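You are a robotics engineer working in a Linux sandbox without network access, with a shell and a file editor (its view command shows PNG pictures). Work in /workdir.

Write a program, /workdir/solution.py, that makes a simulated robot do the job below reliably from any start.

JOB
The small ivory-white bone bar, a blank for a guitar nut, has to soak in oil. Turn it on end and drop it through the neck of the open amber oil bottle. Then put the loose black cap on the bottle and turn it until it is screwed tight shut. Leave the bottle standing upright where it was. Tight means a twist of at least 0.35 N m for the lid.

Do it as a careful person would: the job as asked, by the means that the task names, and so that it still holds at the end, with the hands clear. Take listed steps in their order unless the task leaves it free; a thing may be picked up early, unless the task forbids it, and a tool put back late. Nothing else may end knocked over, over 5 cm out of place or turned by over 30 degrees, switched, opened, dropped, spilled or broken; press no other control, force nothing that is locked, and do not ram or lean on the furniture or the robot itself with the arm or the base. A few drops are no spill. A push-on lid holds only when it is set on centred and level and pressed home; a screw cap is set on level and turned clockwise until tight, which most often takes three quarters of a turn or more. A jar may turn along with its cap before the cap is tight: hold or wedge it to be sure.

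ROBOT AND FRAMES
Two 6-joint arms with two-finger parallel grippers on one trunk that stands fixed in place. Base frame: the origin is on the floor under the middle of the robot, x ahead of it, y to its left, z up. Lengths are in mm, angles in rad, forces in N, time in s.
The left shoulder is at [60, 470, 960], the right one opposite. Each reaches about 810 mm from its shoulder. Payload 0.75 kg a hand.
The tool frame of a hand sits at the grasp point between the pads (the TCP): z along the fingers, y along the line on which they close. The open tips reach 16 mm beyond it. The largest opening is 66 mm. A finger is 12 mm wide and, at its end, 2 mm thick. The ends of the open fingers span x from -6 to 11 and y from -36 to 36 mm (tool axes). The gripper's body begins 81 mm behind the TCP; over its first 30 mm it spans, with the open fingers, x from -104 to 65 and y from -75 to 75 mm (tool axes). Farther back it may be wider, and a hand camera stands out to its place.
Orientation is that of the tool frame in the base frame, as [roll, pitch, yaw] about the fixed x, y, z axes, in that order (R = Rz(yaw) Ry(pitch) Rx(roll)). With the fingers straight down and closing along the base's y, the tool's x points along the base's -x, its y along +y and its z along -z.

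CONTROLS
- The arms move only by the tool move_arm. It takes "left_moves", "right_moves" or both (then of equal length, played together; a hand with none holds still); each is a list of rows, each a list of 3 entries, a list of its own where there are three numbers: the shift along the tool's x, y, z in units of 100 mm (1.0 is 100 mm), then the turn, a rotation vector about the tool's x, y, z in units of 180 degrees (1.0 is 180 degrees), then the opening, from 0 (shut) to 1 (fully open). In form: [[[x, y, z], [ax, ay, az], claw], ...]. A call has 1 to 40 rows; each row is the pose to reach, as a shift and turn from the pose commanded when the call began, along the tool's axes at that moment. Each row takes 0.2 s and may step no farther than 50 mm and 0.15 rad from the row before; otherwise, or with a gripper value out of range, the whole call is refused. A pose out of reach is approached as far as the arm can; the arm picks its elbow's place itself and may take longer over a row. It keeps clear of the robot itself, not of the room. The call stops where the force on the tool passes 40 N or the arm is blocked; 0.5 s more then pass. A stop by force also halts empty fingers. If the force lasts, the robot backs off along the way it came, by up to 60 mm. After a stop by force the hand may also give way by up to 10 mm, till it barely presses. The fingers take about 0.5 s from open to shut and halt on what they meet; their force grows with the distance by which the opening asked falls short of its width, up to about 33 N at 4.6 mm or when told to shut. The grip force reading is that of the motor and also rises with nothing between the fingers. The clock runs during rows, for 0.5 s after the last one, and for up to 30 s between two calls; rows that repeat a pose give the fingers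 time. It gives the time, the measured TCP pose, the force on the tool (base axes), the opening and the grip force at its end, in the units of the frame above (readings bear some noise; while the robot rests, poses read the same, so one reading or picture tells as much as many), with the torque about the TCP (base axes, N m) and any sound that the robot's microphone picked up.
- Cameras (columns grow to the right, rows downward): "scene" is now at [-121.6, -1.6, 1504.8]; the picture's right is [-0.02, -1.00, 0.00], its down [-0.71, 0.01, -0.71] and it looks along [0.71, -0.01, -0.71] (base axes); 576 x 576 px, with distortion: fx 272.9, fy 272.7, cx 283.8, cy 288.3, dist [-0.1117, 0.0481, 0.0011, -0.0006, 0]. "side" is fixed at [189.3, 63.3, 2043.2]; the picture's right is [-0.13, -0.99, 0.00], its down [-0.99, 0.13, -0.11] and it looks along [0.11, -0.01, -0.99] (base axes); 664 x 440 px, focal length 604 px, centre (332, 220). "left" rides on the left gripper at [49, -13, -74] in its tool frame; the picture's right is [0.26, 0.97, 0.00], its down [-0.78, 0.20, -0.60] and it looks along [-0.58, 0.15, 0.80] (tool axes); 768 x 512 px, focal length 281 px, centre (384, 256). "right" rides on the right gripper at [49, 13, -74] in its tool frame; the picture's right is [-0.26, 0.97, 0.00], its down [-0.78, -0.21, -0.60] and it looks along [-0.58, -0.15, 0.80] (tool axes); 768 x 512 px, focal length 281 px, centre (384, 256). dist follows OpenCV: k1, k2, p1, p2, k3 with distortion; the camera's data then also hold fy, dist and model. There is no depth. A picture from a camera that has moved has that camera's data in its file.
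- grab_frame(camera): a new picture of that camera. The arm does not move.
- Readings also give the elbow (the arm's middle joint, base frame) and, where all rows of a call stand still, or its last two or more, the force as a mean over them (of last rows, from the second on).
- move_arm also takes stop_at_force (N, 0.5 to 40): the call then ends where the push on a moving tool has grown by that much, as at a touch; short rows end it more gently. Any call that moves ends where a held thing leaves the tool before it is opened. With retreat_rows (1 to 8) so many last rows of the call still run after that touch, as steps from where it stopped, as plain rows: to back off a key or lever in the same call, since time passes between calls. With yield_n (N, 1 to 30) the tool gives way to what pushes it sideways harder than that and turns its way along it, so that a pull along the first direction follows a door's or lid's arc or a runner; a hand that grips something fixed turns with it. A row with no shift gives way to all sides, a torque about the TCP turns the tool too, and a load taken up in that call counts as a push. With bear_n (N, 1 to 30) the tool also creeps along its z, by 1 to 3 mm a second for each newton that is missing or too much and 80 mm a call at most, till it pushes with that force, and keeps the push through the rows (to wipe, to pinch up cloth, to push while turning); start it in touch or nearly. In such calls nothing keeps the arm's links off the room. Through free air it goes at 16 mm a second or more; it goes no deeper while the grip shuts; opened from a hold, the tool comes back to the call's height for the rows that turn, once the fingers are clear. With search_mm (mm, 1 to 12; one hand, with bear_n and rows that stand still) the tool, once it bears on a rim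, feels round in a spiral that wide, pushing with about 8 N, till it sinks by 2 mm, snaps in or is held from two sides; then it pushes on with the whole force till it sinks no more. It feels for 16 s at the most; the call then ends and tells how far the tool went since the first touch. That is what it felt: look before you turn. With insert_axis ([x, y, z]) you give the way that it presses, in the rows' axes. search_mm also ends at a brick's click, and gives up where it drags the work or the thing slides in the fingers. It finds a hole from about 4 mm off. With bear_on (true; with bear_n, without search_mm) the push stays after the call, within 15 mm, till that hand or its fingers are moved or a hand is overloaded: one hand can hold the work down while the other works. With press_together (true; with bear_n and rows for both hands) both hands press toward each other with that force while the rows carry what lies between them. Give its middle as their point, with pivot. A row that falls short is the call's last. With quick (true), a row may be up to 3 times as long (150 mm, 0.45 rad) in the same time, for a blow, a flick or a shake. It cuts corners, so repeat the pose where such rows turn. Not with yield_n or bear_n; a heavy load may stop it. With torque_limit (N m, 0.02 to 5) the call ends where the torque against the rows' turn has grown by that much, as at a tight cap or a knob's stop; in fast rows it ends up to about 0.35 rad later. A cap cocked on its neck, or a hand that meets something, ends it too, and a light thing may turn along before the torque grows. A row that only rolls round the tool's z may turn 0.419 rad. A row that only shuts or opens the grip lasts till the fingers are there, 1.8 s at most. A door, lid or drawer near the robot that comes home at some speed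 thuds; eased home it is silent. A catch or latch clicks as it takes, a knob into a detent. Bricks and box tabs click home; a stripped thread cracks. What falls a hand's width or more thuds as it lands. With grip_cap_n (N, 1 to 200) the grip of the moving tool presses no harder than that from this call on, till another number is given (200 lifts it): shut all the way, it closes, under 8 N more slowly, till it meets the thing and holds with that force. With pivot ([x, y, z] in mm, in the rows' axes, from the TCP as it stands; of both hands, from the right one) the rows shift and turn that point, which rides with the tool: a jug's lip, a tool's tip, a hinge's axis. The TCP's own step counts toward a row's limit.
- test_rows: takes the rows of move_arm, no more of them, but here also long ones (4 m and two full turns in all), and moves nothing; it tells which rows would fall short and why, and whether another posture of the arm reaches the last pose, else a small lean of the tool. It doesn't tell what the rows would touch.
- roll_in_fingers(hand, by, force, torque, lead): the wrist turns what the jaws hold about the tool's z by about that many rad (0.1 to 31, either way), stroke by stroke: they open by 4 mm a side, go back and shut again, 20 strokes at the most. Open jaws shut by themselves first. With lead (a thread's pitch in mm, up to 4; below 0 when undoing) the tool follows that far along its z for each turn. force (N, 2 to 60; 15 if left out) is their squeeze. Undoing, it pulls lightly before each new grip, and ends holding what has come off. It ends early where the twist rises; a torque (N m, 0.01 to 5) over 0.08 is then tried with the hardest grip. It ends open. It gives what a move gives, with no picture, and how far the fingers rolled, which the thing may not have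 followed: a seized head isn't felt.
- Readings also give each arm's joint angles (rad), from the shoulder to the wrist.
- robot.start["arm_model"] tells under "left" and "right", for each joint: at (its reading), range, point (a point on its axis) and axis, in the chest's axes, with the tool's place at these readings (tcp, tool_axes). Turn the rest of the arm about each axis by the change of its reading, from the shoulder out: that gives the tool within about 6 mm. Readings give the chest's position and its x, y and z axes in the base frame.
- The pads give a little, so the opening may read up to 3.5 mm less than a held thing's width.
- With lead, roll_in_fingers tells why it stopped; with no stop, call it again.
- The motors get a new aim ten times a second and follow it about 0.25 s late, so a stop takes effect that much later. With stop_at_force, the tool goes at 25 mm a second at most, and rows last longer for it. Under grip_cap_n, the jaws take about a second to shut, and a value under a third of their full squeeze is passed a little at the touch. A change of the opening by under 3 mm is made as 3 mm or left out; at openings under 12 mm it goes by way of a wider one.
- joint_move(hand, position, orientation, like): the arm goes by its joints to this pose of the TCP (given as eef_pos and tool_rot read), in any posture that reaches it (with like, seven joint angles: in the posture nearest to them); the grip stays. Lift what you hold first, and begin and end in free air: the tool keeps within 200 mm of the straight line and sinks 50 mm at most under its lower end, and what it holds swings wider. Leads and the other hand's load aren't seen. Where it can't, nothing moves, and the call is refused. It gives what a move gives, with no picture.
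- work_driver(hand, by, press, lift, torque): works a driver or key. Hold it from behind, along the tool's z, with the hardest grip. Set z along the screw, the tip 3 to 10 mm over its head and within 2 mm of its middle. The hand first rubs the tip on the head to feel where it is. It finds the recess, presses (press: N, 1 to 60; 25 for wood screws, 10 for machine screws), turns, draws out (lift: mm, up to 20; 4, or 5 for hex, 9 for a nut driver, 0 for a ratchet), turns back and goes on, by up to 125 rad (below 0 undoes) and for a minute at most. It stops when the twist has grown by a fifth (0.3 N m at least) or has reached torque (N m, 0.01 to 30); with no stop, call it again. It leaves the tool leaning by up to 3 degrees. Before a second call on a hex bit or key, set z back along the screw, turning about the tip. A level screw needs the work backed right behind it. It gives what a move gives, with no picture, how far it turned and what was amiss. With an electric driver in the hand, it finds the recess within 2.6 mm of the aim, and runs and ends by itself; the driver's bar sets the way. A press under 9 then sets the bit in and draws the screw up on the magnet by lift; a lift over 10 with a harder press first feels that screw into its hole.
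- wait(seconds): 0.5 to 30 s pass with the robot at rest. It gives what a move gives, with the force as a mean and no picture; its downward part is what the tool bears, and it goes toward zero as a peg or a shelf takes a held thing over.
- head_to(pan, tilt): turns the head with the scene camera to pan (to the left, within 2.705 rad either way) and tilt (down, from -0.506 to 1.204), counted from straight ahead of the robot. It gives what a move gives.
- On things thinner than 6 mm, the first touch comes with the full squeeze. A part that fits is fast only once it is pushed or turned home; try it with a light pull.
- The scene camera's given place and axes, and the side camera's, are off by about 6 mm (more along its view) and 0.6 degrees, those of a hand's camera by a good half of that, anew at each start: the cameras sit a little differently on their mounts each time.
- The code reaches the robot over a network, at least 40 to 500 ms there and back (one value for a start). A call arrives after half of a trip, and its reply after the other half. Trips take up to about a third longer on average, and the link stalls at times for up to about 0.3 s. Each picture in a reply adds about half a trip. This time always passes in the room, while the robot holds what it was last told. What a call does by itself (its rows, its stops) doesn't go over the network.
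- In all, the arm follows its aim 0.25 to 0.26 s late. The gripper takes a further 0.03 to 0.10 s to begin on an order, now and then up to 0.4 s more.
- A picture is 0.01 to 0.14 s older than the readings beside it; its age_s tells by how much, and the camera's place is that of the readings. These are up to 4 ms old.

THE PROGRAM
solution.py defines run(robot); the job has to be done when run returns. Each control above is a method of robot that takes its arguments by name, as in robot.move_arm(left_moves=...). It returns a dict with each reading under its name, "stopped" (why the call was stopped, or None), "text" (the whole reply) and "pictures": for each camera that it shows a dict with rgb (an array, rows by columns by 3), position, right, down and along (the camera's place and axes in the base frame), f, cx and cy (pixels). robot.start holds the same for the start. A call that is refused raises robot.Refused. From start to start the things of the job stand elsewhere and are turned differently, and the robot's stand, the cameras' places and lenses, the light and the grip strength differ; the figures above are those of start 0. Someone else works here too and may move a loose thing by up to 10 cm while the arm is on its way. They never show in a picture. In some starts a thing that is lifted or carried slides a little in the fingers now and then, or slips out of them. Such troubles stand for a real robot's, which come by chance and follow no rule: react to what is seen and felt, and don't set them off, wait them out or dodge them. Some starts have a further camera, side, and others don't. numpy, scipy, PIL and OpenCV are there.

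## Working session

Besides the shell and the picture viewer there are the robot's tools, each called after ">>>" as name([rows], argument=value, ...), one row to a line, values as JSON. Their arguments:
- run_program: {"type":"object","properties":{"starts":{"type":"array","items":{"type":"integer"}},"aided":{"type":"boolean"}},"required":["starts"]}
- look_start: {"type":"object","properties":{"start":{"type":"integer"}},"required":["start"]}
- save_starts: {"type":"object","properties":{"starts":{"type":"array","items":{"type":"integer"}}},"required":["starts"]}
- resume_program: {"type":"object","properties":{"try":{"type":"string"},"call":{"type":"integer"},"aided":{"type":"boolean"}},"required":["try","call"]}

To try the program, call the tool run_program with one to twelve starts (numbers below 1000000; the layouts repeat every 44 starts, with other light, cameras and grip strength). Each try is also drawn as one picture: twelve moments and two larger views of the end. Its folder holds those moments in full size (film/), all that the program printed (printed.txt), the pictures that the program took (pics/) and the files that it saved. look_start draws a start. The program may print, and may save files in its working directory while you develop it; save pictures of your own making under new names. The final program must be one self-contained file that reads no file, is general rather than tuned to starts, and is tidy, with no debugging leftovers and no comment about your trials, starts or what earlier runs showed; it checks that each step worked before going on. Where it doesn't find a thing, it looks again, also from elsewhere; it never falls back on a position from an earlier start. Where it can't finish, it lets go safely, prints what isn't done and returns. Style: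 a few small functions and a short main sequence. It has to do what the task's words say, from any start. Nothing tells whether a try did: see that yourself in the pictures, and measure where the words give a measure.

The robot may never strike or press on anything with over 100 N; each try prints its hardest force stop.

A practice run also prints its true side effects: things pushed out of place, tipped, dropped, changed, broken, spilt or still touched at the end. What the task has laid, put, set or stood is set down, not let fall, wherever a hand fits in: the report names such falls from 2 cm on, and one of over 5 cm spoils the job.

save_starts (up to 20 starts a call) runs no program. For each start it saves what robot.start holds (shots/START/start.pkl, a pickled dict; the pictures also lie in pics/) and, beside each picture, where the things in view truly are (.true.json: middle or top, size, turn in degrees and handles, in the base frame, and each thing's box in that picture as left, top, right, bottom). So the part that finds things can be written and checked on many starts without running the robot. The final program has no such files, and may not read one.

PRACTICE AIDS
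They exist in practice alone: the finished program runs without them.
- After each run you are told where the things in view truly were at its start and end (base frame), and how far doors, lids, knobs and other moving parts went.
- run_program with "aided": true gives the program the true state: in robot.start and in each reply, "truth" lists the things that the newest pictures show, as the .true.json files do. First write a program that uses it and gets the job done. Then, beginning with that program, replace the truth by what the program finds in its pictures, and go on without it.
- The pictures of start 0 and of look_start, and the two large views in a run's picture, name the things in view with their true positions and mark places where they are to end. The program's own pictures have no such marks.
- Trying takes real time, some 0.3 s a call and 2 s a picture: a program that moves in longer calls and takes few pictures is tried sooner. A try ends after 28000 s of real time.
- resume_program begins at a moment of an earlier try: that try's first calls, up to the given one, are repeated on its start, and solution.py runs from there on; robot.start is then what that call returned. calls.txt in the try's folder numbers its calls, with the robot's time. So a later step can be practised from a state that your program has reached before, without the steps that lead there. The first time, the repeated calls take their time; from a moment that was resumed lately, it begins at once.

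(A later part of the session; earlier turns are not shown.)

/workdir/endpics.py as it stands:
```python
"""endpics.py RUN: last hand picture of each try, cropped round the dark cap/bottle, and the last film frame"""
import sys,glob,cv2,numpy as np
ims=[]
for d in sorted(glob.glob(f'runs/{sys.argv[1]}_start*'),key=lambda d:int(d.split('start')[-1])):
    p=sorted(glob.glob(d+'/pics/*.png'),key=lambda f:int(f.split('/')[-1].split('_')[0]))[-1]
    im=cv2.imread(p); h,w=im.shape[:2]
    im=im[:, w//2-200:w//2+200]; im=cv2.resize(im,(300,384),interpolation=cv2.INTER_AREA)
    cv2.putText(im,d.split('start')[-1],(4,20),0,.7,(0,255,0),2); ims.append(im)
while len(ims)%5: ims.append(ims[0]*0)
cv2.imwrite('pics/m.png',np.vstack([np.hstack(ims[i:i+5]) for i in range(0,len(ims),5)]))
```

>>> run_program(starts=[301312,961716,577423,940424,311402,345679,18232,904791,421365,545270,591405,745670])

```text
start 301312: the program ran to its end; ended at 517 s after 279 calls; force stops 0; side effects: none; picture: runs/039_start301312/film.png
truly, at the start (base frame, mm): bone nut blank middle [461.0, 176.0, 904.0], turned -125.0 degrees; fretboard oil bottle middle [305.0, 75.0, 964.0], turned 159.0 degrees; mahogany offcut middle [310.0, 538.0, 933.0], turned -135.0 degrees; blue pencil middle [446.0, 457.0, 906.0], turned -162.0 degrees; fret spacing card middle [399.0, 348.0, 902.0], turned -152.0 degrees; inner handscrew handle middle [495.0, 507.0, 927.0], turned to -0.0 degrees (shut 0.0, open 360.0); blue masking tape roll middle [551.0, 422.0, 971.0], turned -90.0 degrees; wooden handscrew clamp middle [533.0, 464.0, 925.0], turned -153.0 degrees; spiral notepad middle [491.0, 565.0, 905.0], turned -156.0 degrees; loose ebony fretboard middle [481.0, 652.0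, 912.0], turned -177.0 degrees; handscrew jaw middle [569.0, 426.0, 925.0], turned to -0.0 degrees (shut -12.0, open 38.0); green bench mat middle [466.0, 667.0, 901.0], turned -90.0 degrees; outer handscrew handle middle [577.0, 345.0, 926.0], turned to -0.0 degrees (shut 0.0, open 360.0); small glue bottle middle [492.0, 694.0, 911.0], turned -178.0 degrees; guitar neck middle [344.0, 836.0, 976.0], turned 18.0 degrees; black eraser middle [583.0, 704.0, 914.0], turned -84.0 degrees
truly, at the end (base frame, mm): bone nut blank middle [312.0, 86.0, 925.0], turned -155.0 degrees; fretboard oil bottle middle [307.0, 82.0, 964.0], turned 149.0 degrees; mahogany offcut middle [310.0, 538.0, 933.0], turned -135.0 degrees; blue pencil middle [446.0, 457.0, 906.0], turned -162.0 degrees; fret spacing card middle [399.0, 348.0, 902.0], turned -152.0 degrees; inner handscrew handle middle [495.0, 507.0, 927.0], turned to -0.0 degrees (shut 0.0, open 360.0); blue masking tape roll middle [551.0, 422.0, 971.0], turned -90.0 degrees; wooden handscrew clamp middle [533.0, 464.0, 925.0], turned -153.0 degrees; spiral notepad middle [491.0, 565.0, 905.0], turned -156.0 degrees; loose ebony fretboard middle [481.0, 652.0, 912.0], turned -177.0 degrees; handscrew jaw middle [569.0, 426.0, 925.0], turned to -0.0 degrees (shut -12.0, open 38.0); green bench mat middle [466.0, 667.0, 901.0], turned -90.0 degrees; outer handscrew handle middle [577.0, 345.0, 926.0], turned to -0.0 degrees (shut 0.0, open 360.0); small glue bottle middle [492.0, 694.0, 911.0], turned -178.0 degrees; lid middle [307.0, 82.0, 1024.0], turned 46.0 degrees; black eraser middle [583.0, 704.0, 914.0], turned -84.0 degrees
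truly, parts that move: inner handscrew handle turns from 0 (shut) to 360 (open) degrees: -0 at the start, -0 to -0 on the way, -0 at the end; handscrew jaw turns from -12 (shut) to 38 (open) degrees: -0 at the start, -0 to -0 on the way, -0 at the end; outer handscrew handle turns from 0 (shut) to 360 (open) degrees: -0 at the start, -0 to -0 on the way, -0 at the end; blue bar clamp pad slides from 0 (shut) to 25 (open) mm: -0 at the start, -0 to -0 on the way, -0 at the end; blue bar clamp jaw slides from 0 (shut) to 420 (open) mm: 0 at the start, 0 to 0 on the way, 0 at the end; blue bar clamp handle turns from 0 (shut) to 360 (open) degrees: -0 at the start, -0 to -0 on the way, -0 at the end; grey bar clamp handle turns from 0 (shut) to 360 (open) degrees: 0 at the start, 0 to 0 on the way, 0 at the end; grey bar clamp jaw slides from 0 (shut) to 420 (open) mm: 0 at the start, 0 to 0 on the way, 0 at the end
Done.

start 961716: the program ran to its end; ended at 570 s after 293 calls; force stops 0; side effects: none; picture: runs/039_start961716/film.png
truly, at the start (base frame, mm): bone nut blank middle [301.0, -27.0, 904.0], turned -36.0 degrees; fretboard oil bottle middle [413.0, 139.0, 964.0], turned 170.0 degrees; mahogany offcut middle [310.0, 488.0, 933.0], turned -135.0 degrees; blue pencil middle [446.0, 407.0, 906.0], turned -162.0 degrees; inner handscrew handle middle [495.0, 457.0, 927.0], turned to -0.0 degrees (shut 0.0, open 360.0); spiral notepad middle [491.0, 515.0, 905.0], turned -156.0 degrees; loose ebony fretboard middle [481.0, 602.0, 912.0], turned -177.0 degrees; fret spacing card middle [399.0, 298.0, 902.0], turned -152.0 degrees; blue masking tape roll middle [551.0, 372.0, 971.0], turned -90.0 degrees; wooden handscrew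 clamp middle [533.0, 414.0, 925.0], turned -153.0 degrees; green bench mat middle [466.0, 617.0, 901.0], turned -90.0 degrees; small glue bottle middle [492.0, 644.0, 911.0], turned -178.0 degrees; handscrew jaw middle [569.0, 376.0, 925.0], turned to -0.0 degrees (shut -12.0, open 38.0); guitar neck middle [344.0, 786.0, 976.0], turned 18.0 degrees; outer handscrew handle middle [577.0, 295.0, 926.0], turned to -0.0 degrees (shut 0.0, open 360.0); black eraser middle [583.0, 654.0, 914.0], turned -84.0 degrees
truly, at the end (base frame, mm): bone nut blank middle [412.0, 135.0, 917.0], turned -88.0 degrees; fretboard oil bottle middle [412.0, 135.0, 964.0], turned 168.0 degrees; mahogany offcut middle [310.0, 488.0, 933.0], turned -135.0 degrees; blue pencil middle [446.0, 407.0, 906.0], turned -162.0 degrees; inner handscrew handle middle [495.0, 457.0, 927.0], turned to -0.0 degrees (shut 0.0, open 360.0); spiral notepad middle [491.0, 515.0, 905.0], turned -156.0 degrees; loose ebony fretboard middle [481.0, 602.0, 912.0], turned -177.0 degrees; fret spacing card middle [399.0, 298.0, 902.0], turned -152.0 degrees; blue masking tape roll middle [551.0, 372.0, 971.0], turned -90.0 degrees; wooden handscrew clamp middle [533.0, 414.0, 925.0], turned -153.0 degrees; green bench mat middle [466.0, 617.0, 901.0], turned -90.0 degrees; small glue bottle middle [492.0, 644.0, 911.0], turned -178.0 degrees; handscrew jaw middle [569.0, 376.0, 925.0], turned to -0.0 degrees (shut -12.0, open 38.0); lid middle [412.0, 135.0, 1024.0], turned -6.0 degrees; outer handscrew handle middle [577.0, 295.0, 926.0], turned to -0.0 degrees (shut 0.0, open 360.0); black eraser middle [583.0, 654.0, 914.0], turned -84.0 degrees
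truly, parts that move: inner handscrew handle turns from 0 (shut) to 360 (open) degrees: -0 at the start, -0 to -0 on the way, -0 at the end; handscrew jaw turns from -12 (shut) to 38 (open) degrees: -0 at the start, -0 to -0 on the way, -0 at the end; outer handscrew handle turns from 0 (shut) to 360 (open) degrees: -0 at the start, -0 to -0 on the way, -0 at the end; blue bar clamp pad slides from 0 (shut) to 25 (open) mm: -0 at the start, -0 to -0 on the way, -0 at the end; blue bar clamp jaw slides from 0 (shut) to 420 (open) mm: 0 at the start, 0 to 0 on the way, 0 at the end; blue bar clamp handle turns from 0 (shut) to 360 (open) degrees: -0 at the start, -0 to -0 on the way, -0 at the end
Done.

start 577423: the program ran to its end; ended at 583 s after 292 calls; force stops 0; side effects: none; picture: runs/039_start577423/film.png
truly, at the start (base frame, mm): bone nut blank middle [302.0, 86.0, 904.0], turned -152.0 degrees; fretboard oil bottle middle [506.0, 101.0, 964.0], turned 92.0 degrees; fret spacing card middle [399.0, 248.0, 902.0], turned -152.0 degrees; mahogany offcut middle [310.0, 438.0, 933.0], turned -135.0 degrees; blue pencil middle [446.0, 357.0, 906.0], turned -162.0 degrees; lid middle [460.0, -170.0, 908.0], turned -90.0 degrees; blue masking tape roll middle [551.0, 322.0, 971.0], turned -90.0 degrees; outer handscrew handle middle [577.0, 245.0, 926.0], turned to -0.0 degrees (shut 0.0, open 360.0)
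truly, at the end (base frame, mm): bone nut blank middle [508.0, 98.0, 917.0], turned 166.0 degrees; fretboard oil bottle middle [508.0, 98.0, 964.0], turned 91.0 degrees; mahogany offcut middle [310.0, 438.0, 933.0], turned -135.0 degrees; loose ebony fretboard middle [481.0, 552.0, 912.0], turned -177.0 degrees; inner handscrew handle middle [495.0, 407.0, 927.0], turned to -0.0 degrees (shut 0.0, open 360.0); blue pencil middle [446.0, 357.0, 906.0], turned -162.0 degrees; spiral notepad middle [491.0, 465.0, 905.0], turned -156.0 degrees; green bench mat middle [466.0, 567.0, 901.0], turned -90.0 degrees; guitar neck middle [344.0, 736.0, 976.0], turned 18.0 degrees; wooden handscrew clamp middle [533.0, 364.0, 925.0], turned -153.0 degrees; small glue bottle middle [492.0, 594.0, 911.0], turned -178.0 degrees; blue masking tape roll middle [551.0, 322.0, 971.0], turned -90.0 degrees; fret spacing card middle [399.0, 248.0, 902.0], turned -152.0 degrees; handscrew jaw middle [569.0, 326.0, 925.0], turned to -0.0 degrees (shut -12.0, open 38.0); black eraser middle [583.0, 604.0, 914.0], turned -84.0 degrees; try square middle [586.0, 558.0, 911.0], turned -73.0 degrees
truly, parts that move: outer handscrew handle turns from 0 (shut) to 360 (open) degrees: -0 at the start, -0 to -0 on the way, -0 at the end; inner handscrew handle turns from 0 (shut) to 360 (open) degrees: -0 at the start, -0 to -0 on the way, -0 at the end; handscrew jaw turns from -12 (shut) to 38 (open) degrees: -0 at the start, -0 to -0 on the way, -0 at the end; blue bar clamp pad slides from 0 (shut) to 25 (open) mm: -0 at the start, -0 to -0 on the way, -0 at the end; blue bar clamp jaw slides from 0 (shut) to 420 (open) mm: 0 at the start, 0 to 0 on the way, 0 at the end; blue bar clamp handle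 turns from 0 (shut) to 360 (open) degrees: -0 at the start, -0 to -0 on the way, -0 at the end
Done.

start 940424: the program ran to its end; ended at 668 s after 362 calls; force stops 0; side effects: none; picture: runs/039_start940424/film.png
truly, at the start (base frame, mm): bone nut blank middle [523.0, 75.0, 904.0], turned -46.0 degrees; fretboard oil bottle middle [567.0, 154.0, 964.0], turned -129.0 degrees; fret spacing card middle [399.0, 348.0, 902.0], turned -152.0 degrees; blue masking tape roll middle [551.0, 422.0, 971.0], turned -90.0 degrees; outer handscrew handle middle [577.0, 345.0, 926.0], turned to -0.0 degrees (shut 0.0, open 360.0); blue pencil middle [446.0, 457.0, 906.0], turned -162.0 degrees; mahogany offcut middle [310.0, 538.0, 933.0], turned -135.0 degrees; lid middle [460.0, -70.0, 908.0], turned -90.0 degrees; wooden handscrew clamp middle [533.0, 464.0, 925.0], turned -153.0 degrees
truly, at the end (base frame, mm): bone nut blank middle [565.0, 153.0, 917.0], turned -150.0 degrees; fretboard oil bottle middle [566.0, 152.0, 964.0], turned -135.0 degrees; mahogany offcut middle [310.0, 538.0, 933.0], turned -135.0 degrees; blue pencil middle [446.0, 457.0, 906.0], turned -162.0 degrees; fret spacing card middle [399.0, 348.0, 902.0], turned -152.0 degrees; inner handscrew handle middle [495.0, 507.0, 927.0], turned to -0.0 degrees (shut 0.0, open 360.0); blue masking tape roll middle [551.0, 422.0, 971.0], turned -90.0 degrees; wooden handscrew clamp middle [533.0, 464.0, 925.0], turned -153.0 degrees; spiral notepad middle [491.0, 565.0, 905.0], turned -156.0 degrees; loose ebony fretboard middle [481.0, 652.0, 912.0], turned -177.0 degrees; handscrew jaw middle [569.0, 426.0, 925.0], turned to -0.0 degrees (shut -12.0, open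 38.0); green bench mat middle [466.0, 667.0, 901.0], turned -90.0 degrees; outer handscrew handle middle [577.0, 345.0, 926.0], turned to -0.0 degrees (shut 0.0, open 360.0); small glue bottle middle [492.0, 694.0, 911.0], turned -178.0 degrees; guitar neck middle [344.0, 836.0, 976.0], turned 18.0 degrees; lid middle [566.0, 152.0, 1024.0], turned -148.0 degrees
truly, parts that move: outer handscrew handle turns from 0 (shut) to 360 (open) degrees: -0 at the start, -0 to -0 on the way, -0 at the end; handscrew jaw turns from -12 (shut) to 38 (open) degrees: -0 at the start, -0 to -0 on the way, -0 at the end; inner handscrew handle turns from 0 (shut) to 360 (open) degrees: -0 at the start, -0 to -0 on the way, -0 at the end; blue bar clamp pad slides from 0 (shut) to 25 (open) mm: -0 at the start, -0 to -0 on the way, -0 at the end; blue bar clamp jaw slides from 0 (shut) to 420 (open) mm: 0 at the start, 0 to 0 on the way, 0 at the end; blue bar clamp handle turns from 0 (shut) to 360 (open) degrees: -0 at the start, -0 to -0 on the way, -0 at the end; grey bar clamp handle turns from 0 (shut) to 360 (open) degrees: 0 at the start, 0 to 0 on the way, 0 at the end; grey bar clamp pad slides from 0 (shut) to 25 (open) mm: 0 at the start, 0 to 0 on the way, 0 at the end
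Could not drop the bar into the bottle: the bar is no longer where it was.
Done.

start 311402: the program ran to its end; ended at 553 s after 292 calls; force stops 0; side effects: none; picture: runs/039_start311402/film.png
truly, at the start (base frame, mm): bone nut blank middle [424.0, 163.0, 904.0], turned -126.0 degrees; fretboard oil bottle middle [485.0, 22.0, 964.0], turned -167.0 degrees; mahogany offcut middle [310.0, 538.0, 933.0], turned -135.0 degrees; blue pencil middle [446.0, 457.0, 906.0], turned -162.0 degrees; fret spacing card middle [399.0, 348.0, 902.0], turned -152.0 degrees; inner handscrew handle middle [495.0, 507.0, 927.0], turned to -0.0 degrees (shut 0.0, open 360.0); blue masking tape roll middle [551.0, 422.0, 971.0], turned -90.0 degrees; wooden handscrew clamp middle [533.0, 464.0, 925.0], turned -153.0 degrees; spiral notepad middle [491.0, 565.0, 905.0], turned -156.0 degrees; loose ebony fretboard middle [481.0, 652.0, 912.0], turned -177.0 degrees; handscrew jaw middle [569.0, 426.0, 925.0], turned to -0.0 degrees (shut -12.0, open 38.0); green bench mat middle [466.0, 667.0, 901.0], turned -90.0 degrees; outer handscrew handle middle [577.0, 345.0, 926.0], turned to -0.0 degrees (shut 0.0, open 360.0); small glue bottle middle [492.0, 694.0, 911.0], turned -178.0 degrees; guitar neck middle [344.0, 836.0, 976.0], turned 18.0 degrees; black eraser middle [583.0, 704.0, 914.0], turned -84.0 degrees
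truly, at the end (base frame, mm): bone nut blank middle [485.0, 18.0, 926.0], turned -27.0 degrees; fretboard oil bottle middle [493.0, 14.0, 964.0], turned -164.0 degrees; mahogany offcut middle [310.0, 538.0, 933.0], turned -135.0 degrees; blue pencil middle [446.0, 457.0, 906.0], turned -162.0 degrees; fret spacing card middle [399.0, 348.0, 902.0], turned -152.0 degrees; inner handscrew handle middle [495.0, 507.0, 927.0], turned to -0.0 degrees (shut 0.0, open 360.0); blue masking tape roll middle [551.0, 422.0, 971.0], turned -90.0 degrees; wooden handscrew clamp middle [533.0, 464.0, 925.0], turned -153.0 degrees; spiral notepad middle [491.0, 565.0, 905.0], turned -156.0 degrees; loose ebony fretboard middle [481.0, 652.0, 912.0], turned -177.0 degrees; handscrew jaw middle [569.0, 426.0, 925.0], turned to -0.0 degrees (shut -12.0, open 38.0); green bench mat middle [466.0, 667.0, 901.0], turned -90.0 degrees; outer handscrew handle middle [577.0, 345.0, 926.0], turned to -0.0 degrees (shut 0.0, open 360.0); small glue bottle middle [492.0, 694.0, 911.0], turned -178.0 degrees; guitar neck middle [344.0, 836.0, 976.0], turned 18.0 degrees; black eraser middle [583.0, 704.0, 914.0], turned -84.0 degrees
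truly, parts that move: inner handscrew handle turns from 0 (shut) to 360 (open) degrees: -0 at the start, -0 to -0 on the way, -0 at the end; handscrew jaw turns from -12 (shut) to 38 (open) degrees: -0 at the start, -0 to -0 on the way, -0 at the end; outer handscrew handle turns from 0 (shut) to 360 (open) degrees: -0 at the start, -0 to -0 on the way, -0 at the end; blue bar clamp pad slides from 0 (shut) to 25 (open) mm: -0 at the start, -0 to -0 on the way, -0 at the end; blue bar clamp jaw slides from 0 (shut) to 420 (open) mm: 0 at the start, 0 to 0 on the way, 0 at the end; blue bar clamp handle turns from 0 (shut) to 360 (open) degrees: -0 at the start, -0 to -0 on the way, -0 at the end; grey bar clamp handle turns from 0 (shut) to 360 (open) degrees: 0 at the start, 0 to 0 on the way, 0 at the end
Done.

start 345679: the program ran to its end; ended at 602 s after 353 calls; force stops 0; side effects: none; picture: runs/039_start345679/film.png
truly, at the start (base frame, mm): bone nut blank middle [363.0, 142.0, 904.0], turned 77.0 degrees; fretboard oil bottle middle [642.0, 188.0, 964.0], turned 76.0 degrees; lid middle [460.0, -20.0, 908.0], turned -90.0 degrees; fret spacing card middle [399.0, 398.0, 902.0], turned -152.0 degrees
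truly, at the end (base frame, mm): bone nut blank middle [640.0, 189.0, 918.0], turned -58.0 degrees; fretboard oil bottle middle [640.0, 189.0, 964.0], turned 66.0 degrees; mahogany offcut middle [310.0, 588.0, 933.0], turned -135.0 degrees; fret spacing card middle [399.0, 398.0, 902.0], turned -152.0 degrees; blue pencil middle [446.0, 507.0, 906.0], turned -162.0 degrees; inner handscrew handle middle [495.0, 557.0, 927.0], turned to -0.0 degrees (shut 0.0, open 360.0); blue masking tape roll middle [551.0, 472.0, 971.0], turned -90.0 degrees; wooden handscrew clamp middle [533.0, 514.0, 925.0], turned -153.0 degrees; spiral notepad middle [491.0, 615.0, 905.0], turned -156.0 degrees; handscrew jaw middle [569.0, 476.0, 925.0], turned to -0.0 degrees (shut -12.0, open 38.0); outer handscrew handle middle [577.0, 395.0, 926.0], turned to -0.0 degrees (shut 0.0, open 360.0); loose ebony fretboard middle [481.0, 702.0, 912.0], turned -177.0 degrees; green bench mat middle [466.0, 717.0, 901.0], turned -90.0 degrees; small glue bottle middle [492.0, 744.0, 911.0], turned -178.0 degrees
truly, parts that move: outer handscrew handle turns from 0 (shut) to 360 (open) degrees: -0 at the start, -0 to -0 on the way, -0 at the end; blue bar clamp pad slides from 0 (shut) to 25 (open) mm: -0 at the start, -0 to -0 on the way, -0 at the end; blue bar clamp jaw slides from 0 (shut) to 420 (open) mm: 0 at the start, 0 to 0 on the way, 0 at the end; handscrew jaw turns from -12 (shut) to 38 (open) degrees: -0 at the start, -0 to -0 on the way, -0 at the end; blue bar clamp handle turns from 0 (shut) to 360 (open) degrees: -0 at the start, -0 to -0 on the way, -0 at the end; inner handscrew handle turns from 0 (shut) to 360 (open) degrees: -0 at the start, -0 to -0 on the way, -0 at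 the end
Done.

start 18232: the program ran to its end; ended at 598 s after 284 calls; force stops 0; side effects: none; picture: runs/039_start18232/film.png
truly, at the start (base frame, mm): bone nut blank middle [482.0, 61.0, 904.0], turned 122.0 degrees; fretboard oil bottle middle [420.0, 52.0, 964.0], turned -133.0 degrees; mahogany offcut middle [410.0, 488.0, 933.0], turned -135.0 degrees; blue pencil middle [546.0, 407.0, 906.0], turned -162.0 degrees; fret spacing card middle [499.0, 298.0, 902.0], turned -152.0 degrees; inner handscrew handle middle [595.0, 457.0, 927.0], turned to -0.0 degrees (shut 0.0, open 360.0); loose ebony fretboard middle [581.0, 602.0, 912.0], turned -177.0 degrees; spiral notepad middle [591.0, 515.0, 905.0], turned -156.0 degrees; green bench mat middle [566.0, 617.0, 901.0], turned -90.0 degrees; wooden handscrew clamp middle [633.0, 414.0, 925.0], turned -153.0 degrees; blue masking tape roll middle [651.0, 372.0, 971.0], turned -90.0 degrees; guitar neck middle [444.0, 786.0, 976.0], turned 18.0 degrees; small glue bottle middle [592.0, 644.0, 911.0], turned -178.0 degrees; handscrew jaw middle [669.0, 376.0, 925.0], turned to -0.0 degrees (shut -12.0, open 38.0)
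truly, at the end (base frame, mm): bone nut blank middle [421.0, 48.0, 921.0], turned -6.0 degrees; fretboard oil bottle middle [421.0, 50.0, 964.0], turned -140.0 degrees; mahogany offcut middle [410.0, 488.0, 933.0], turned -135.0 degrees; blue pencil middle [546.0, 407.0, 906.0], turned -162.0 degrees; fret spacing card middle [499.0, 298.0, 902.0], turned -152.0 degrees; inner handscrew handle middle [595.0, 457.0, 927.0], turned to -0.0 degrees (shut 0.0, open 360.0); loose ebony fretboard middle [581.0, 602.0, 912.0], turned -177.0 degrees; spiral notepad middle [591.0, 515.0, 905.0], turned -156.0 degrees; green bench mat middle [566.0, 617.0, 901.0], turned -90.0 degrees; wooden handscrew clamp middle [633.0, 414.0, 925.0], turned -153.0 degrees; blue masking tape roll middle [651.0, 372.0, 971.0], turned -90.0 degrees; small glue bottle middle [592.0, 644.0, 911.0], turned -178.0 degrees; handscrew jaw middle [669.0, 376.0, 925.0], turned to -0.0 degrees (shut -12.0, open 38.0)
truly, parts that move: inner handscrew handle turns from 0 (shut) to 360 (open) degrees: -0 at the start, -0 to -0 on the way, -0 at the end; handscrew jaw turns from -12 (shut) to 38 (open) degrees: -0 at the start, -0 to -0 on the way, -0 at the end; outer handscrew handle turns from 0 (shut) to 360 (open) degrees: -0 at the start, -0 to -0 on the way, -0 at the end; blue bar clamp pad slides from 0 (shut) to 25 (open) mm: -0 at the start, -0 to -0 on the way, -0 at the end; blue bar clamp jaw slides from 0 (shut) to 420 (open) mm: 0 at the start, 0 to 0 on the way, 0 at the end; blue bar clamp handle turns from 0 (shut) to 360 (open) degrees: -0 at the start, -0 to -0 on the way, -0 at the end; grey bar clamp jaw slides from 0 (shut) to 420 (open) mm: 0 at the start, 0 to 0 on the way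, 0 at the end; grey bar clamp handle turns from 0 (shut) to 360 (open) degrees: 0 at the start, 0 to 0 on the way, 0 at the end
Done.

start 904791: the program ran to its end; ended at 531 s after 291 calls; force stops 0; side effects: none; picture: runs/039_start904791/film.png
truly, at the start (base frame, mm): bone nut blank middle [388.0, 227.0, 904.0], turned 107.0 degrees; fretboard oil bottle middle [518.0, 33.0, 964.0], turned 67.0 degrees; mahogany offcut middle [310.0, 588.0, 933.0], turned -135.0 degrees; fret spacing card middle [399.0, 398.0, 902.0], turned -152.0 degrees; blue pencil middle [446.0, 507.0, 906.0], turned -162.0 degrees; blue masking tape roll middle [551.0, 472.0, 971.0], turned -90.0 degrees; inner handscrew handle middle [495.0, 557.0, 927.0], turned to -0.0 degrees (shut 0.0, open 360.0); wooden handscrew clamp middle [533.0, 514.0, 925.0], turned -153.0 degrees; spiral notepad middle [491.0, 615.0, 905.0], turned -156.0 degrees; handscrew jaw middle [569.0, 476.0, 925.0], turned to -0.0 degrees (shut -12.0, open 38.0); outer handscrew handle middle [577.0, 395.0, 926.0], turned to -0.0 degrees (shut 0.0, open 360.0); loose ebony fretboard middle [481.0, 702.0, 912.0], turned -177.0 degrees; green bench mat middle [466.0, 717.0, 901.0], turned -90.0 degrees; small glue bottle middle [492.0, 744.0, 911.0], turned -178.0 degrees
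truly, at the end (base frame, mm): bone nut blank middle [514.0, 37.0, 926.0], turned 96.0 degrees; fretboard oil bottle middle [517.0, 35.0, 964.0], turned 70.0 degrees; mahogany offcut middle [310.0, 588.0, 933.0], turned -135.0 degrees; fret spacing card middle [399.0, 398.0, 902.0], turned -152.0 degrees; blue pencil middle [446.0, 507.0, 906.0], turned -162.0 degrees; blue masking tape roll middle [551.0, 472.0, 971.0], turned -90.0 degrees; inner handscrew handle middle [495.0, 557.0, 927.0], turned to -0.0 degrees (shut 0.0, open 360.0); wooden handscrew clamp middle [533.0, 514.0, 925.0], turned -153.0 degrees; spiral notepad middle [491.0, 615.0, 905.0], turned -156.0 degrees; handscrew jaw middle [569.0, 476.0, 925.0], turned to -0.0 degrees (shut -12.0, open 38.0); outer handscrew handle middle [577.0, 395.0, 926.0], turned to -0.0 degrees (shut 0.0, open 360.0); loose ebony fretboard middle [481.0, 702.0, 912.0], turned -177.0 degrees; green bench mat middle [466.0, 717.0, 901.0], turned -90.0 degrees; small glue bottle middle [492.0, 744.0, 911.0], turned -178.0 degrees
truly, parts that move: inner handscrew handle turns from 0 (shut) to 360 (open) degrees: -0 at the start, -0 to -0 on the way, -0 at the end; handscrew jaw turns from -12 (shut) to 38 (open) degrees: -0 at the start, -0 to -0 on the way, -0 at the end; outer handscrew handle turns from 0 (shut) to 360 (open) degrees: -0 at the start, -0 to -0 on the way, -0 at the end; blue bar clamp pad slides from 0 (shut) to 25 (open) mm: -0 at the start, -0 to -0 on the way, -0 at the end; blue bar clamp jaw slides from 0 (shut) to 420 (open) mm: 0 at the start, 0 to 0 on the way, 0 at the end; blue bar clamp handle turns from 0 (shut) to 360 (open) degrees: -0 at the start, -0 to -0 on the way, -0 at the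 end; grey bar clamp handle turns from 0 (shut) to 360 (open) degrees: 0 at the start, 0 to 0 on the way, 0 at the end; grey bar clamp jaw slides from 0 (shut) to 420 (open) mm: 0 at the start, 0 to 0 on the way, 0 at the end
Done.

start 421365: the program ran to its end; ended at 627 s after 336 calls; force stops 0; side effects: none; picture: runs/039_start421365/film.png
truly, at the start (base frame, mm): bone nut blank middle [371.0, 44.0, 904.0], turned 109.0 degrees; fretboard oil bottle middle [519.0, 7.0, 964.0], turned -143.0 degrees; mahogany offcut middle [360.0, 538.0, 933.0], turned -135.0 degrees; fret spacing card middle [449.0, 348.0, 902.0], turned -152.0 degrees; blue pencil middle [496.0, 457.0, 906.0], turned -162.0 degrees; inner handscrew handle middle [545.0, 507.0, 927.0], turned to -0.0 degrees (shut 0.0, open 360.0); blue masking tape roll middle [601.0, 422.0, 971.0], turned -90.0 degrees; spiral notepad middle [541.0, 565.0, 905.0], turned -156.0 degrees; wooden handscrew clamp middle [583.0, 464.0, 925.0], turned -153.0 degrees; loose ebony fretboard middle [531.0, 652.0, 912.0], turned -177.0 degrees; green bench mat middle [516.0, 667.0, 901.0], turned -90.0 degrees; handscrew jaw middle [619.0, 426.0, 925.0], turned to -0.0 degrees (shut -12.0, open 38.0); small glue bottle middle [542.0, 694.0, 911.0], turned -178.0 degrees; outer handscrew handle middle [627.0, 345.0, 926.0], turned to -0.0 degrees (shut 0.0, open 360.0); guitar neck middle [394.0, 836.0, 976.0], turned 18.0 degrees
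truly, at the end (base frame, mm): bone nut blank middle [521.0, 0.0, 917.0], turned -138.0 degrees; fretboard oil bottle middle [521.0, 0.0, 964.0], turned -153.0 degrees; mahogany offcut middle [360.0, 538.0, 933.0], turned -135.0 degrees; fret spacing card middle [449.0, 348.0, 902.0], turned -152.0 degrees; blue pencil middle [496.0, 457.0, 906.0], turned -162.0 degrees; inner handscrew handle middle [545.0, 507.0, 927.0], turned to -0.0 degrees (shut 0.0, open 360.0); blue masking tape roll middle [601.0, 422.0, 971.0], turned -90.0 degrees; spiral notepad middle [541.0, 565.0, 905.0], turned -156.0 degrees; wooden handscrew clamp middle [583.0, 464.0, 925.0], turned -153.0 degrees; loose ebony fretboard middle [531.0, 652.0, 912.0], turned -177.0 degrees; green bench mat middle [516.0, 667.0, 901.0], turned -90.0 degrees; handscrew jaw middle [619.0, 426.0, 925.0], turned to -0.0 degrees (shut -12.0, open 38.0); small glue bottle middle [542.0, 694.0, 911.0], turned -178.0 degrees; outer handscrew handle middle [627.0, 345.0, 926.0], turned to -0.0 degrees (shut 0.0, open 360.0); guitar neck middle [394.0, 836.0, 976.0], turned 18.0 degrees
truly, parts that move: inner handscrew handle turns from 0 (shut) to 360 (open) degrees: -0 at the start, -0 to -0 on the way, -0 at the end; handscrew jaw turns from -12 (shut) to 38 (open) degrees: -0 at the start, -0 to -0 on the way, -0 at the end; outer handscrew handle turns from 0 (shut) to 360 (open) degrees: -0 at the start, -0 to -0 on the way, -0 at the end; blue bar clamp pad slides from 0 (shut) to 25 (open) mm: -0 at the start, -0 to -0 on the way, -0 at the end; blue bar clamp jaw slides from 0 (shut) to 420 (open) mm: 0 at the start, 0 to 0 on the way, 0 at the end; blue bar clamp handle turns from 0 (shut) to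 360 (open) degrees: -0 at the start, -0 to -0 on the way, -0 at the end; grey bar clamp handle turns from 0 (shut) to 360 (open) degrees: 0 at the start, 0 to 0 on the way, 0 at the end; grey bar clamp jaw slides from 0 (shut) to 420 (open) mm: 0 at the start, 0 to 0 on the way, 0 at the end
Could not drop the bar into the bottle: the bar is no longer where it was.
Done.

start 545270: the program ran to its end; ended at 551 s after 288 calls; force stops 0; side effects: none; picture: runs/039_start545270/film.png
truly, at the start (base frame, mm): bone nut blank middle [430.0, 121.0, 904.0], turned -5.0 degrees; fretboard oil bottle middle [372.0, -5.0, 964.0], turned -31.0 degrees; mahogany offcut middle [310.0, 538.0, 933.0], turned -135.0 degrees; blue pencil middle [446.0, 457.0, 906.0], turned -162.0 degrees; fret spacing card middle [399.0, 348.0, 902.0], turned -152.0 degrees; inner handscrew handle middle [495.0, 507.0, 927.0], turned to -0.0 degrees (shut 0.0, open 360.0); blue masking tape roll middle [551.0, 422.0, 971.0], turned -90.0 degrees; wooden handscrew clamp middle [533.0, 464.0, 925.0], turned -153.0 degrees; spiral notepad middle [491.0, 565.0, 905.0], turned -156.0 degrees; loose ebony fretboard middle [481.0, 652.0, 912.0], turned -177.0 degrees; handscrew jaw middle [569.0, 426.0, 925.0], turned to -0.0 degrees (shut -12.0, open 38.0); green bench mat middle [466.0, 667.0, 901.0], turned -90.0 degrees; outer handscrew handle middle [577.0, 345.0, 926.0], turned to -0.0 degrees (shut 0.0, open 360.0); small glue bottle middle [492.0, 694.0, 911.0], turned -178.0 degrees; guitar neck middle [344.0, 836.0, 976.0], turned 18.0 degrees; black eraser middle [583.0, 704.0, 914.0], turned -84.0 degrees
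truly, at the end (base frame, mm): bone nut blank middle [362.0, -15.0, 925.0], turned 53.0 degrees; fretboard oil bottle middle [369.0, -9.0, 964.0], turned -32.0 degrees; mahogany offcut middle [310.0, 538.0, 933.0], turned -135.0 degrees; blue pencil middle [446.0, 457.0, 906.0], turned -162.0 degrees; fret spacing card middle [399.0, 348.0, 902.0], turned -152.0 degrees; inner handscrew handle middle [495.0, 507.0, 927.0], turned to -0.0 degrees (shut 0.0, open 360.0); blue masking tape roll middle [551.0, 422.0, 971.0], turned -90.0 degrees; wooden handscrew clamp middle [533.0, 464.0, 925.0], turned -153.0 degrees; spiral notepad middle [491.0, 565.0, 905.0], turned -156.0 degrees; loose ebony fretboard middle [481.0, 652.0, 912.0], turned -177.0 degrees; handscrew jaw middle [569.0, 426.0, 925.0], turned to -0.0 degrees (shut -12.0, open 38.0); green bench mat middle [466.0, 667.0, 901.0], turned -90.0 degrees; outer handscrew handle middle [577.0, 345.0, 926.0], turned to -0.0 degrees (shut 0.0, open 360.0); small glue bottle middle [492.0, 694.0, 911.0], turned -178.0 degrees; guitar neck middle [344.0, 836.0, 976.0], turned 18.0 degrees; black eraser middle [583.0, 704.0, 914.0], turned -84.0 degrees
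truly, parts that move: inner handscrew handle turns from 0 (shut) to 360 (open) degrees: -0 at the start, -0 to -0 on the way, -0 at the end; handscrew jaw turns from -12 (shut) to 38 (open) degrees: -0 at the start, -0 to -0 on the way, -0 at the end; outer handscrew handle turns from 0 (shut) to 360 (open) degrees: -0 at the start, -0 to -0 on the way, -0 at the end; blue bar clamp pad slides from 0 (shut) to 25 (open) mm: -0 at the start, -0 to -0 on the way, -0 at the end; blue bar clamp jaw slides from 0 (shut) to 420 (open) mm: 0 at the start, 0 to 0 on the way, 0 at the end; blue bar clamp handle turns from 0 (shut) to 360 (open) degrees: -0 at the start, -0 to -0 on the way, -0 at the end; grey bar clamp pad slides from 0 (shut) to 25 (open) mm: 0 at the start, 0 to 0 on the way, 0 at the end; grey bar clamp handle turns from 0 (shut) to 360 (open) degrees: 0 at the start, 0 to 0 on the way, 0 at the end
Done.

start 591405: the program ran to its end; ended at 605 s after 273 calls; force stops 0; side effects: none; picture: runs/039_start591405/film.png
truly, at the start (base frame, mm): bone nut blank middle [386.0, 63.0, 904.0], turned -40.0 degrees; fretboard oil bottle middle [473.0, 5.0, 964.0], turned 22.0 degrees; mahogany offcut middle [310.0, 488.0, 933.0], turned -135.0 degrees; blue pencil middle [446.0, 407.0, 906.0], turned -162.0 degrees; inner handscrew handle middle [495.0, 457.0, 927.0], turned to -0.0 degrees (shut 0.0, open 360.0); spiral notepad middle [491.0, 515.0, 905.0], turned -156.0 degrees; fret spacing card middle [399.0, 298.0, 902.0], turned -152.0 degrees; loose ebony fretboard middle [481.0, 602.0, 912.0], turned -177.0 degrees; blue masking tape roll middle [551.0, 372.0, 971.0], turned -90.0 degrees; wooden handscrew clamp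 middle [533.0, 414.0, 925.0], turned -153.0 degrees; green bench mat middle [466.0, 617.0, 901.0], turned -90.0 degrees; small glue bottle middle [492.0, 644.0, 911.0], turned -178.0 degrees; handscrew jaw middle [569.0, 376.0, 925.0], turned to -0.0 degrees (shut -12.0, open 38.0); guitar neck middle [344.0, 786.0, 976.0], turned 18.0 degrees; outer handscrew handle middle [577.0, 295.0, 926.0], turned to -0.0 degrees (shut 0.0, open 360.0); black eraser middle [583.0, 654.0, 914.0], turned -84.0 degrees
truly, at the end (base frame, mm): bone nut blank middle [476.0, 5.0, 926.0], turned -134.0 degrees; fretboard oil bottle middle [477.0, 2.0, 964.0], turned 24.0 degrees; mahogany offcut middle [310.0, 488.0, 933.0], turned -135.0 degrees; blue pencil middle [446.0, 407.0, 906.0], turned -162.0 degrees; inner handscrew handle middle [495.0, 457.0, 927.0], turned to -0.0 degrees (shut 0.0, open 360.0); spiral notepad middle [491.0, 515.0, 905.0], turned -156.0 degrees; fret spacing card middle [399.0, 298.0, 902.0], turned -152.0 degrees; loose ebony fretboard middle [481.0, 602.0, 912.0], turned -177.0 degrees; blue masking tape roll middle [551.0, 372.0, 971.0], turned -90.0 degrees; wooden handscrew clamp middle [533.0, 414.0, 925.0], turned -153.0 degrees; green bench mat middle [466.0, 617.0, 901.0], turned -90.0 degrees; small glue bottle middle [492.0, 644.0, 911.0], turned -178.0 degrees; handscrew jaw middle [569.0, 376.0, 925.0], turned to -0.0 degrees (shut -12.0, open 38.0); guitar neck middle [344.0, 786.0, 976.0], turned 18.0 degrees; outer handscrew handle middle [577.0, 295.0, 926.0], turned to -0.0 degrees (shut 0.0, open 360.0); black eraser middle [583.0, 654.0, 914.0], turned -84.0 degrees
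truly, parts that move: inner handscrew handle turns from 0 (shut) to 360 (open) degrees: -0 at the start, -0 to -0 on the way, -0 at the end; handscrew jaw turns from -12 (shut) to 38 (open) degrees: -0 at the start, -0 to -0 on the way, -0 at the end; outer handscrew handle turns from 0 (shut) to 360 (open) degrees: -0 at the start, -0 to -0 on the way, -0 at the end; blue bar clamp pad slides from 0 (shut) to 25 (open) mm: -0 at the start, -0 to -0 on the way, -0 at the end; blue bar clamp jaw slides from 0 (shut) to 420 (open) mm: 0 at the start, 0 to 0 on the way, 0 at the end; blue bar clamp handle turns from 0 (shut) to 360 (open) degrees: -0 at the start, -0 to -0 on the way, -0 at the end; grey bar clamp handle turns from 0 (shut) to 360 (open) degrees: 0 at the start, 0 to 0 on the way, 0 at the end
Done.

start 745670: the program ran to its end; ended at 525 s after 279 calls; force stops 0; side effects: none; picture: runs/039_start745670/film.png
truly, at the start (base frame, mm): bone nut blank middle [331.0, 130.0, 904.0], turned -42.0 degrees; fretboard oil bottle middle [495.0, 11.0, 964.0], turned -77.0 degrees; mahogany offcut middle [310.0, 538.0, 933.0], turned -135.0 degrees; blue pencil middle [446.0, 457.0, 906.0], turned -162.0 degrees; fret spacing card middle [399.0, 348.0, 902.0], turned -152.0 degrees; inner handscrew handle middle [495.0, 507.0, 927.0], turned to -0.0 degrees (shut 0.0, open 360.0); blue masking tape roll middle [551.0, 422.0, 971.0], turned -90.0 degrees; wooden handscrew clamp middle [533.0, 464.0, 925.0], turned -153.0 degrees; spiral notepad middle [491.0, 565.0, 905.0], turned -156.0 degrees; loose ebony fretboard middle [481.0, 652.0, 912.0], turned -177.0 degrees; handscrew jaw middle [569.0, 426.0, 925.0], turned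 to -0.0 degrees (shut -12.0, open 38.0); green bench mat middle [466.0, 667.0, 901.0], turned -90.0 degrees; outer handscrew handle middle [577.0, 345.0, 926.0], turned to -0.0 degrees (shut 0.0, open 360.0); small glue bottle middle [492.0, 694.0, 911.0], turned -178.0 degrees; guitar neck middle [344.0, 836.0, 976.0], turned 18.0 degrees; black eraser middle [583.0, 704.0, 914.0], turned -84.0 degrees
truly, at the end (base frame, mm): bone nut blank middle [498.0, 4.0, 918.0], turned 44.0 degrees; fretboard oil bottle middle [498.0, 4.0, 964.0], turned -75.0 degrees; mahogany offcut middle [310.0, 538.0, 933.0], turned -135.0 degrees; blue pencil middle [446.0, 457.0, 906.0], turned -162.0 degrees; fret spacing card middle [399.0, 348.0, 902.0], turned -152.0 degrees; inner handscrew handle middle [495.0, 507.0, 927.0], turned to -0.0 degrees (shut 0.0, open 360.0); blue masking tape roll middle [551.0, 422.0, 971.0], turned -90.0 degrees; wooden handscrew clamp middle [533.0, 464.0, 925.0], turned -153.0 degrees; spiral notepad middle [491.0, 565.0, 905.0], turned -156.0 degrees; loose ebony fretboard middle [481.0, 652.0, 912.0], turned -177.0 degrees; handscrew jaw middle [569.0, 426.0, 925.0], turned to -0.0 degrees (shut -12.0, open 38.0); green bench mat middle [466.0, 667.0, 901.0], turned -90.0 degrees; outer handscrew handle middle [577.0, 345.0, 926.0], turned to -0.0 degrees (shut 0.0, open 360.0); small glue bottle middle [492.0, 694.0, 911.0], turned -178.0 degrees; guitar neck middle [344.0, 836.0, 976.0], turned 18.0 degrees; black eraser middle [583.0, 704.0, 914.0], turned -84.0 degrees
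truly, parts that move: inner handscrew handle turns from 0 (shut) to 360 (open) degrees: -0 at the start, -0 to -0 on the way, -0 at the end; handscrew jaw turns from -12 (shut) to 38 (open) degrees: -0 at the start, -0 to -0 on the way, -0 at the end; outer handscrew handle turns from 0 (shut) to 360 (open) degrees: -0 at the start, -0 to -0 on the way, -0 at the end; blue bar clamp pad slides from 0 (shut) to 25 (open) mm: -0 at the start, -0 to -0 on the way, -0 at the end; blue bar clamp jaw slides from 0 (shut) to 420 (open) mm: 0 at the start, 0 to 0 on the way, 0 at the end; blue bar clamp handle turns from 0 (shut) to 360 (open) degrees: -0 at the start, -0 to -0 on the way, -0 at the end
Done.
```

```bash
cd /workdir && python3 endpics.py 039 && python3 - <<'E'
import glob,cv2,numpy as np
for d in sorted(glob.glob('runs/039_start*')):
    L=[l.split() for l in open(d+'/calls.txt')]
    t=[float(l[1]) for l in L]
    print(d[5:],[(int(L[i][0]),round(t[i]-t[i-1],1)) for i in range(1,len(L)) if t[i]-t[i-1]>9], end='; ')
print()
rows=[]
for s in (940424,421365):
    d=f'runs/039_start{s}'
    fs=sorted(glob.glob(d+'/film/*.png')); print([f.split('/')[-1] for f in fs[:8]])
    ims=[]
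    for f in (fs[0],fs[4],fs[5],fs[6]):
        im=cv2.imread(f); h,w=im.shape[:2]
        im=cv2.resize(im[int(h*.28):int(h*.62),int(w*.22):int(w*.68)],(400,296),interpolation=cv2.INTER_CUBIC)
        cv2.putText(im,f"{s} {f.split('_')[-1][:-4]}",(4,20),0,.6,(0,255,0),2); ims.append(im)
    rows.append(np.hstack(ims))
cv2.imwrite('pics/m2.png',np.vstack(rows))
E
cmp solution.py final_v9.py && echo same
```

```text
039_start18232 [(81, 34.8)]; 039_start301312 [(83, 34.6)]; 039_start311402 [(86, 34.7)]; 039_start345679 [(87, 34.6)]; 039_start421365 [(82, 34.7), (160, 11.4)]; 039_start545270 [(84, 34.6)]; 039_start577423 [(85, 34.7)]; 039_start591405 [(78, 34.9)]; 039_start745670 [(80, 34.6)]; 039_start904791 [(83, 34.6)]; 039_start940424 [(86, 34.6), (164, 11.0)]; 039_start961716 [(89, 34.6), (126, 16.7)]; 
['00_0s.png', '01_24s.png', '02_49s.png', '03_82s.png', '04_108s.png', '05_171s.png', '06_217s.png', '07_274s.png']
['00_0s.png', '01_24s.png', '02_48s.png', '03_72s.png', '04_98s.png', '05_161s.png', '06_216s.png', '07_272s.png']
same
```

View /workdir/pics/m.png

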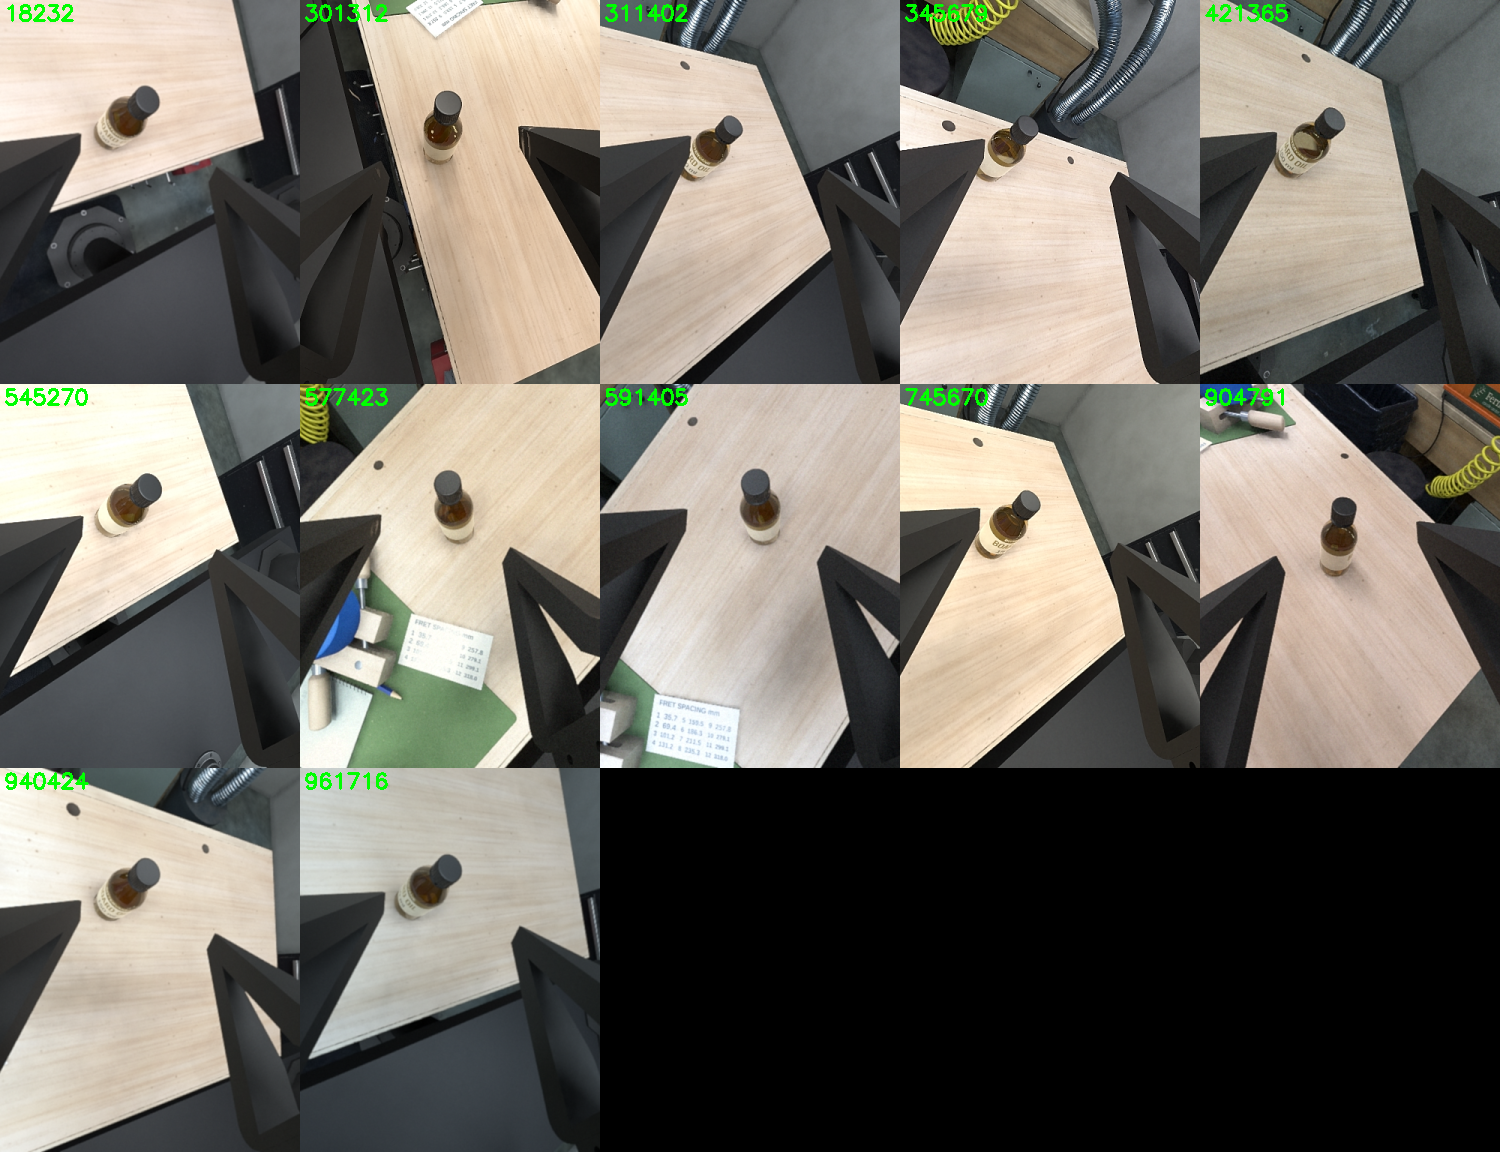

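View /workdir/pics/m2.png

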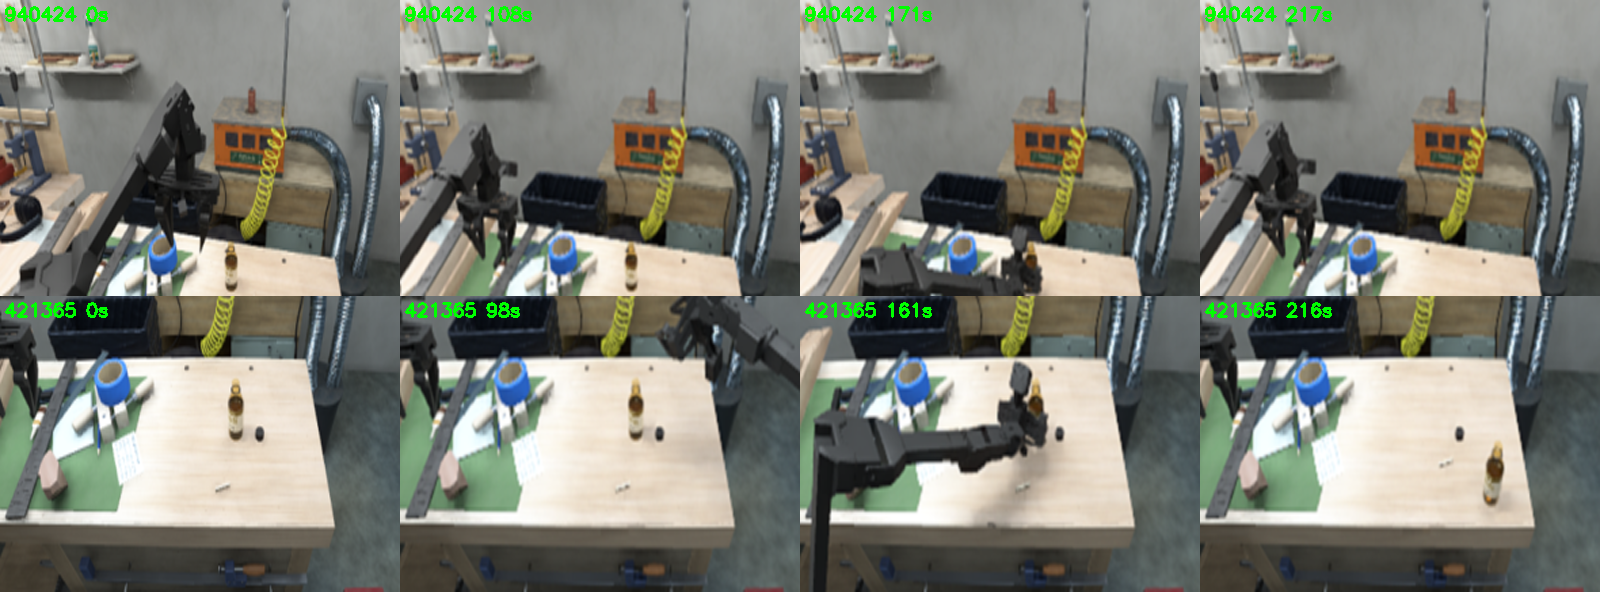

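```bash
cd /workdir && python3 - <<'E'
import glob,cv2,numpy as np
fs=sorted(glob.glob('runs/039_start940424/film/*.png')); ims=[]
for f in (fs[0],fs[4],fs[6],fs[7]):
    im=cv2.imread(f); h,w=im.shape[:2]
    im=cv2.resize(im[int(h*.54):int(h*.78),int(w*.38):int(w*.68)],(400,320),interpolation=cv2.INTER_CUBIC)
    cv2.putText(im,f.split('_')[-1][:-4],(4,20),0,.6,(0,255,0),2); ims.append(im)
cv2.imwrite('pics/m2.png',np.hstack(ims))
E
grep -n "open(\|pickle\|#DEV\|import " solution.py; cmp solution.py final_v9.py && echo same
```

```text
6:import itertools
7:from contextlib import contextmanager, suppress
8:from dataclasses import dataclass, replace
10:import cv2
11:import numpy as np
12:from numpy.linalg import inv, norm
13:from scipy.spatial.distance import cdist
14:from scipy.spatial.transform import Rotation
same
```

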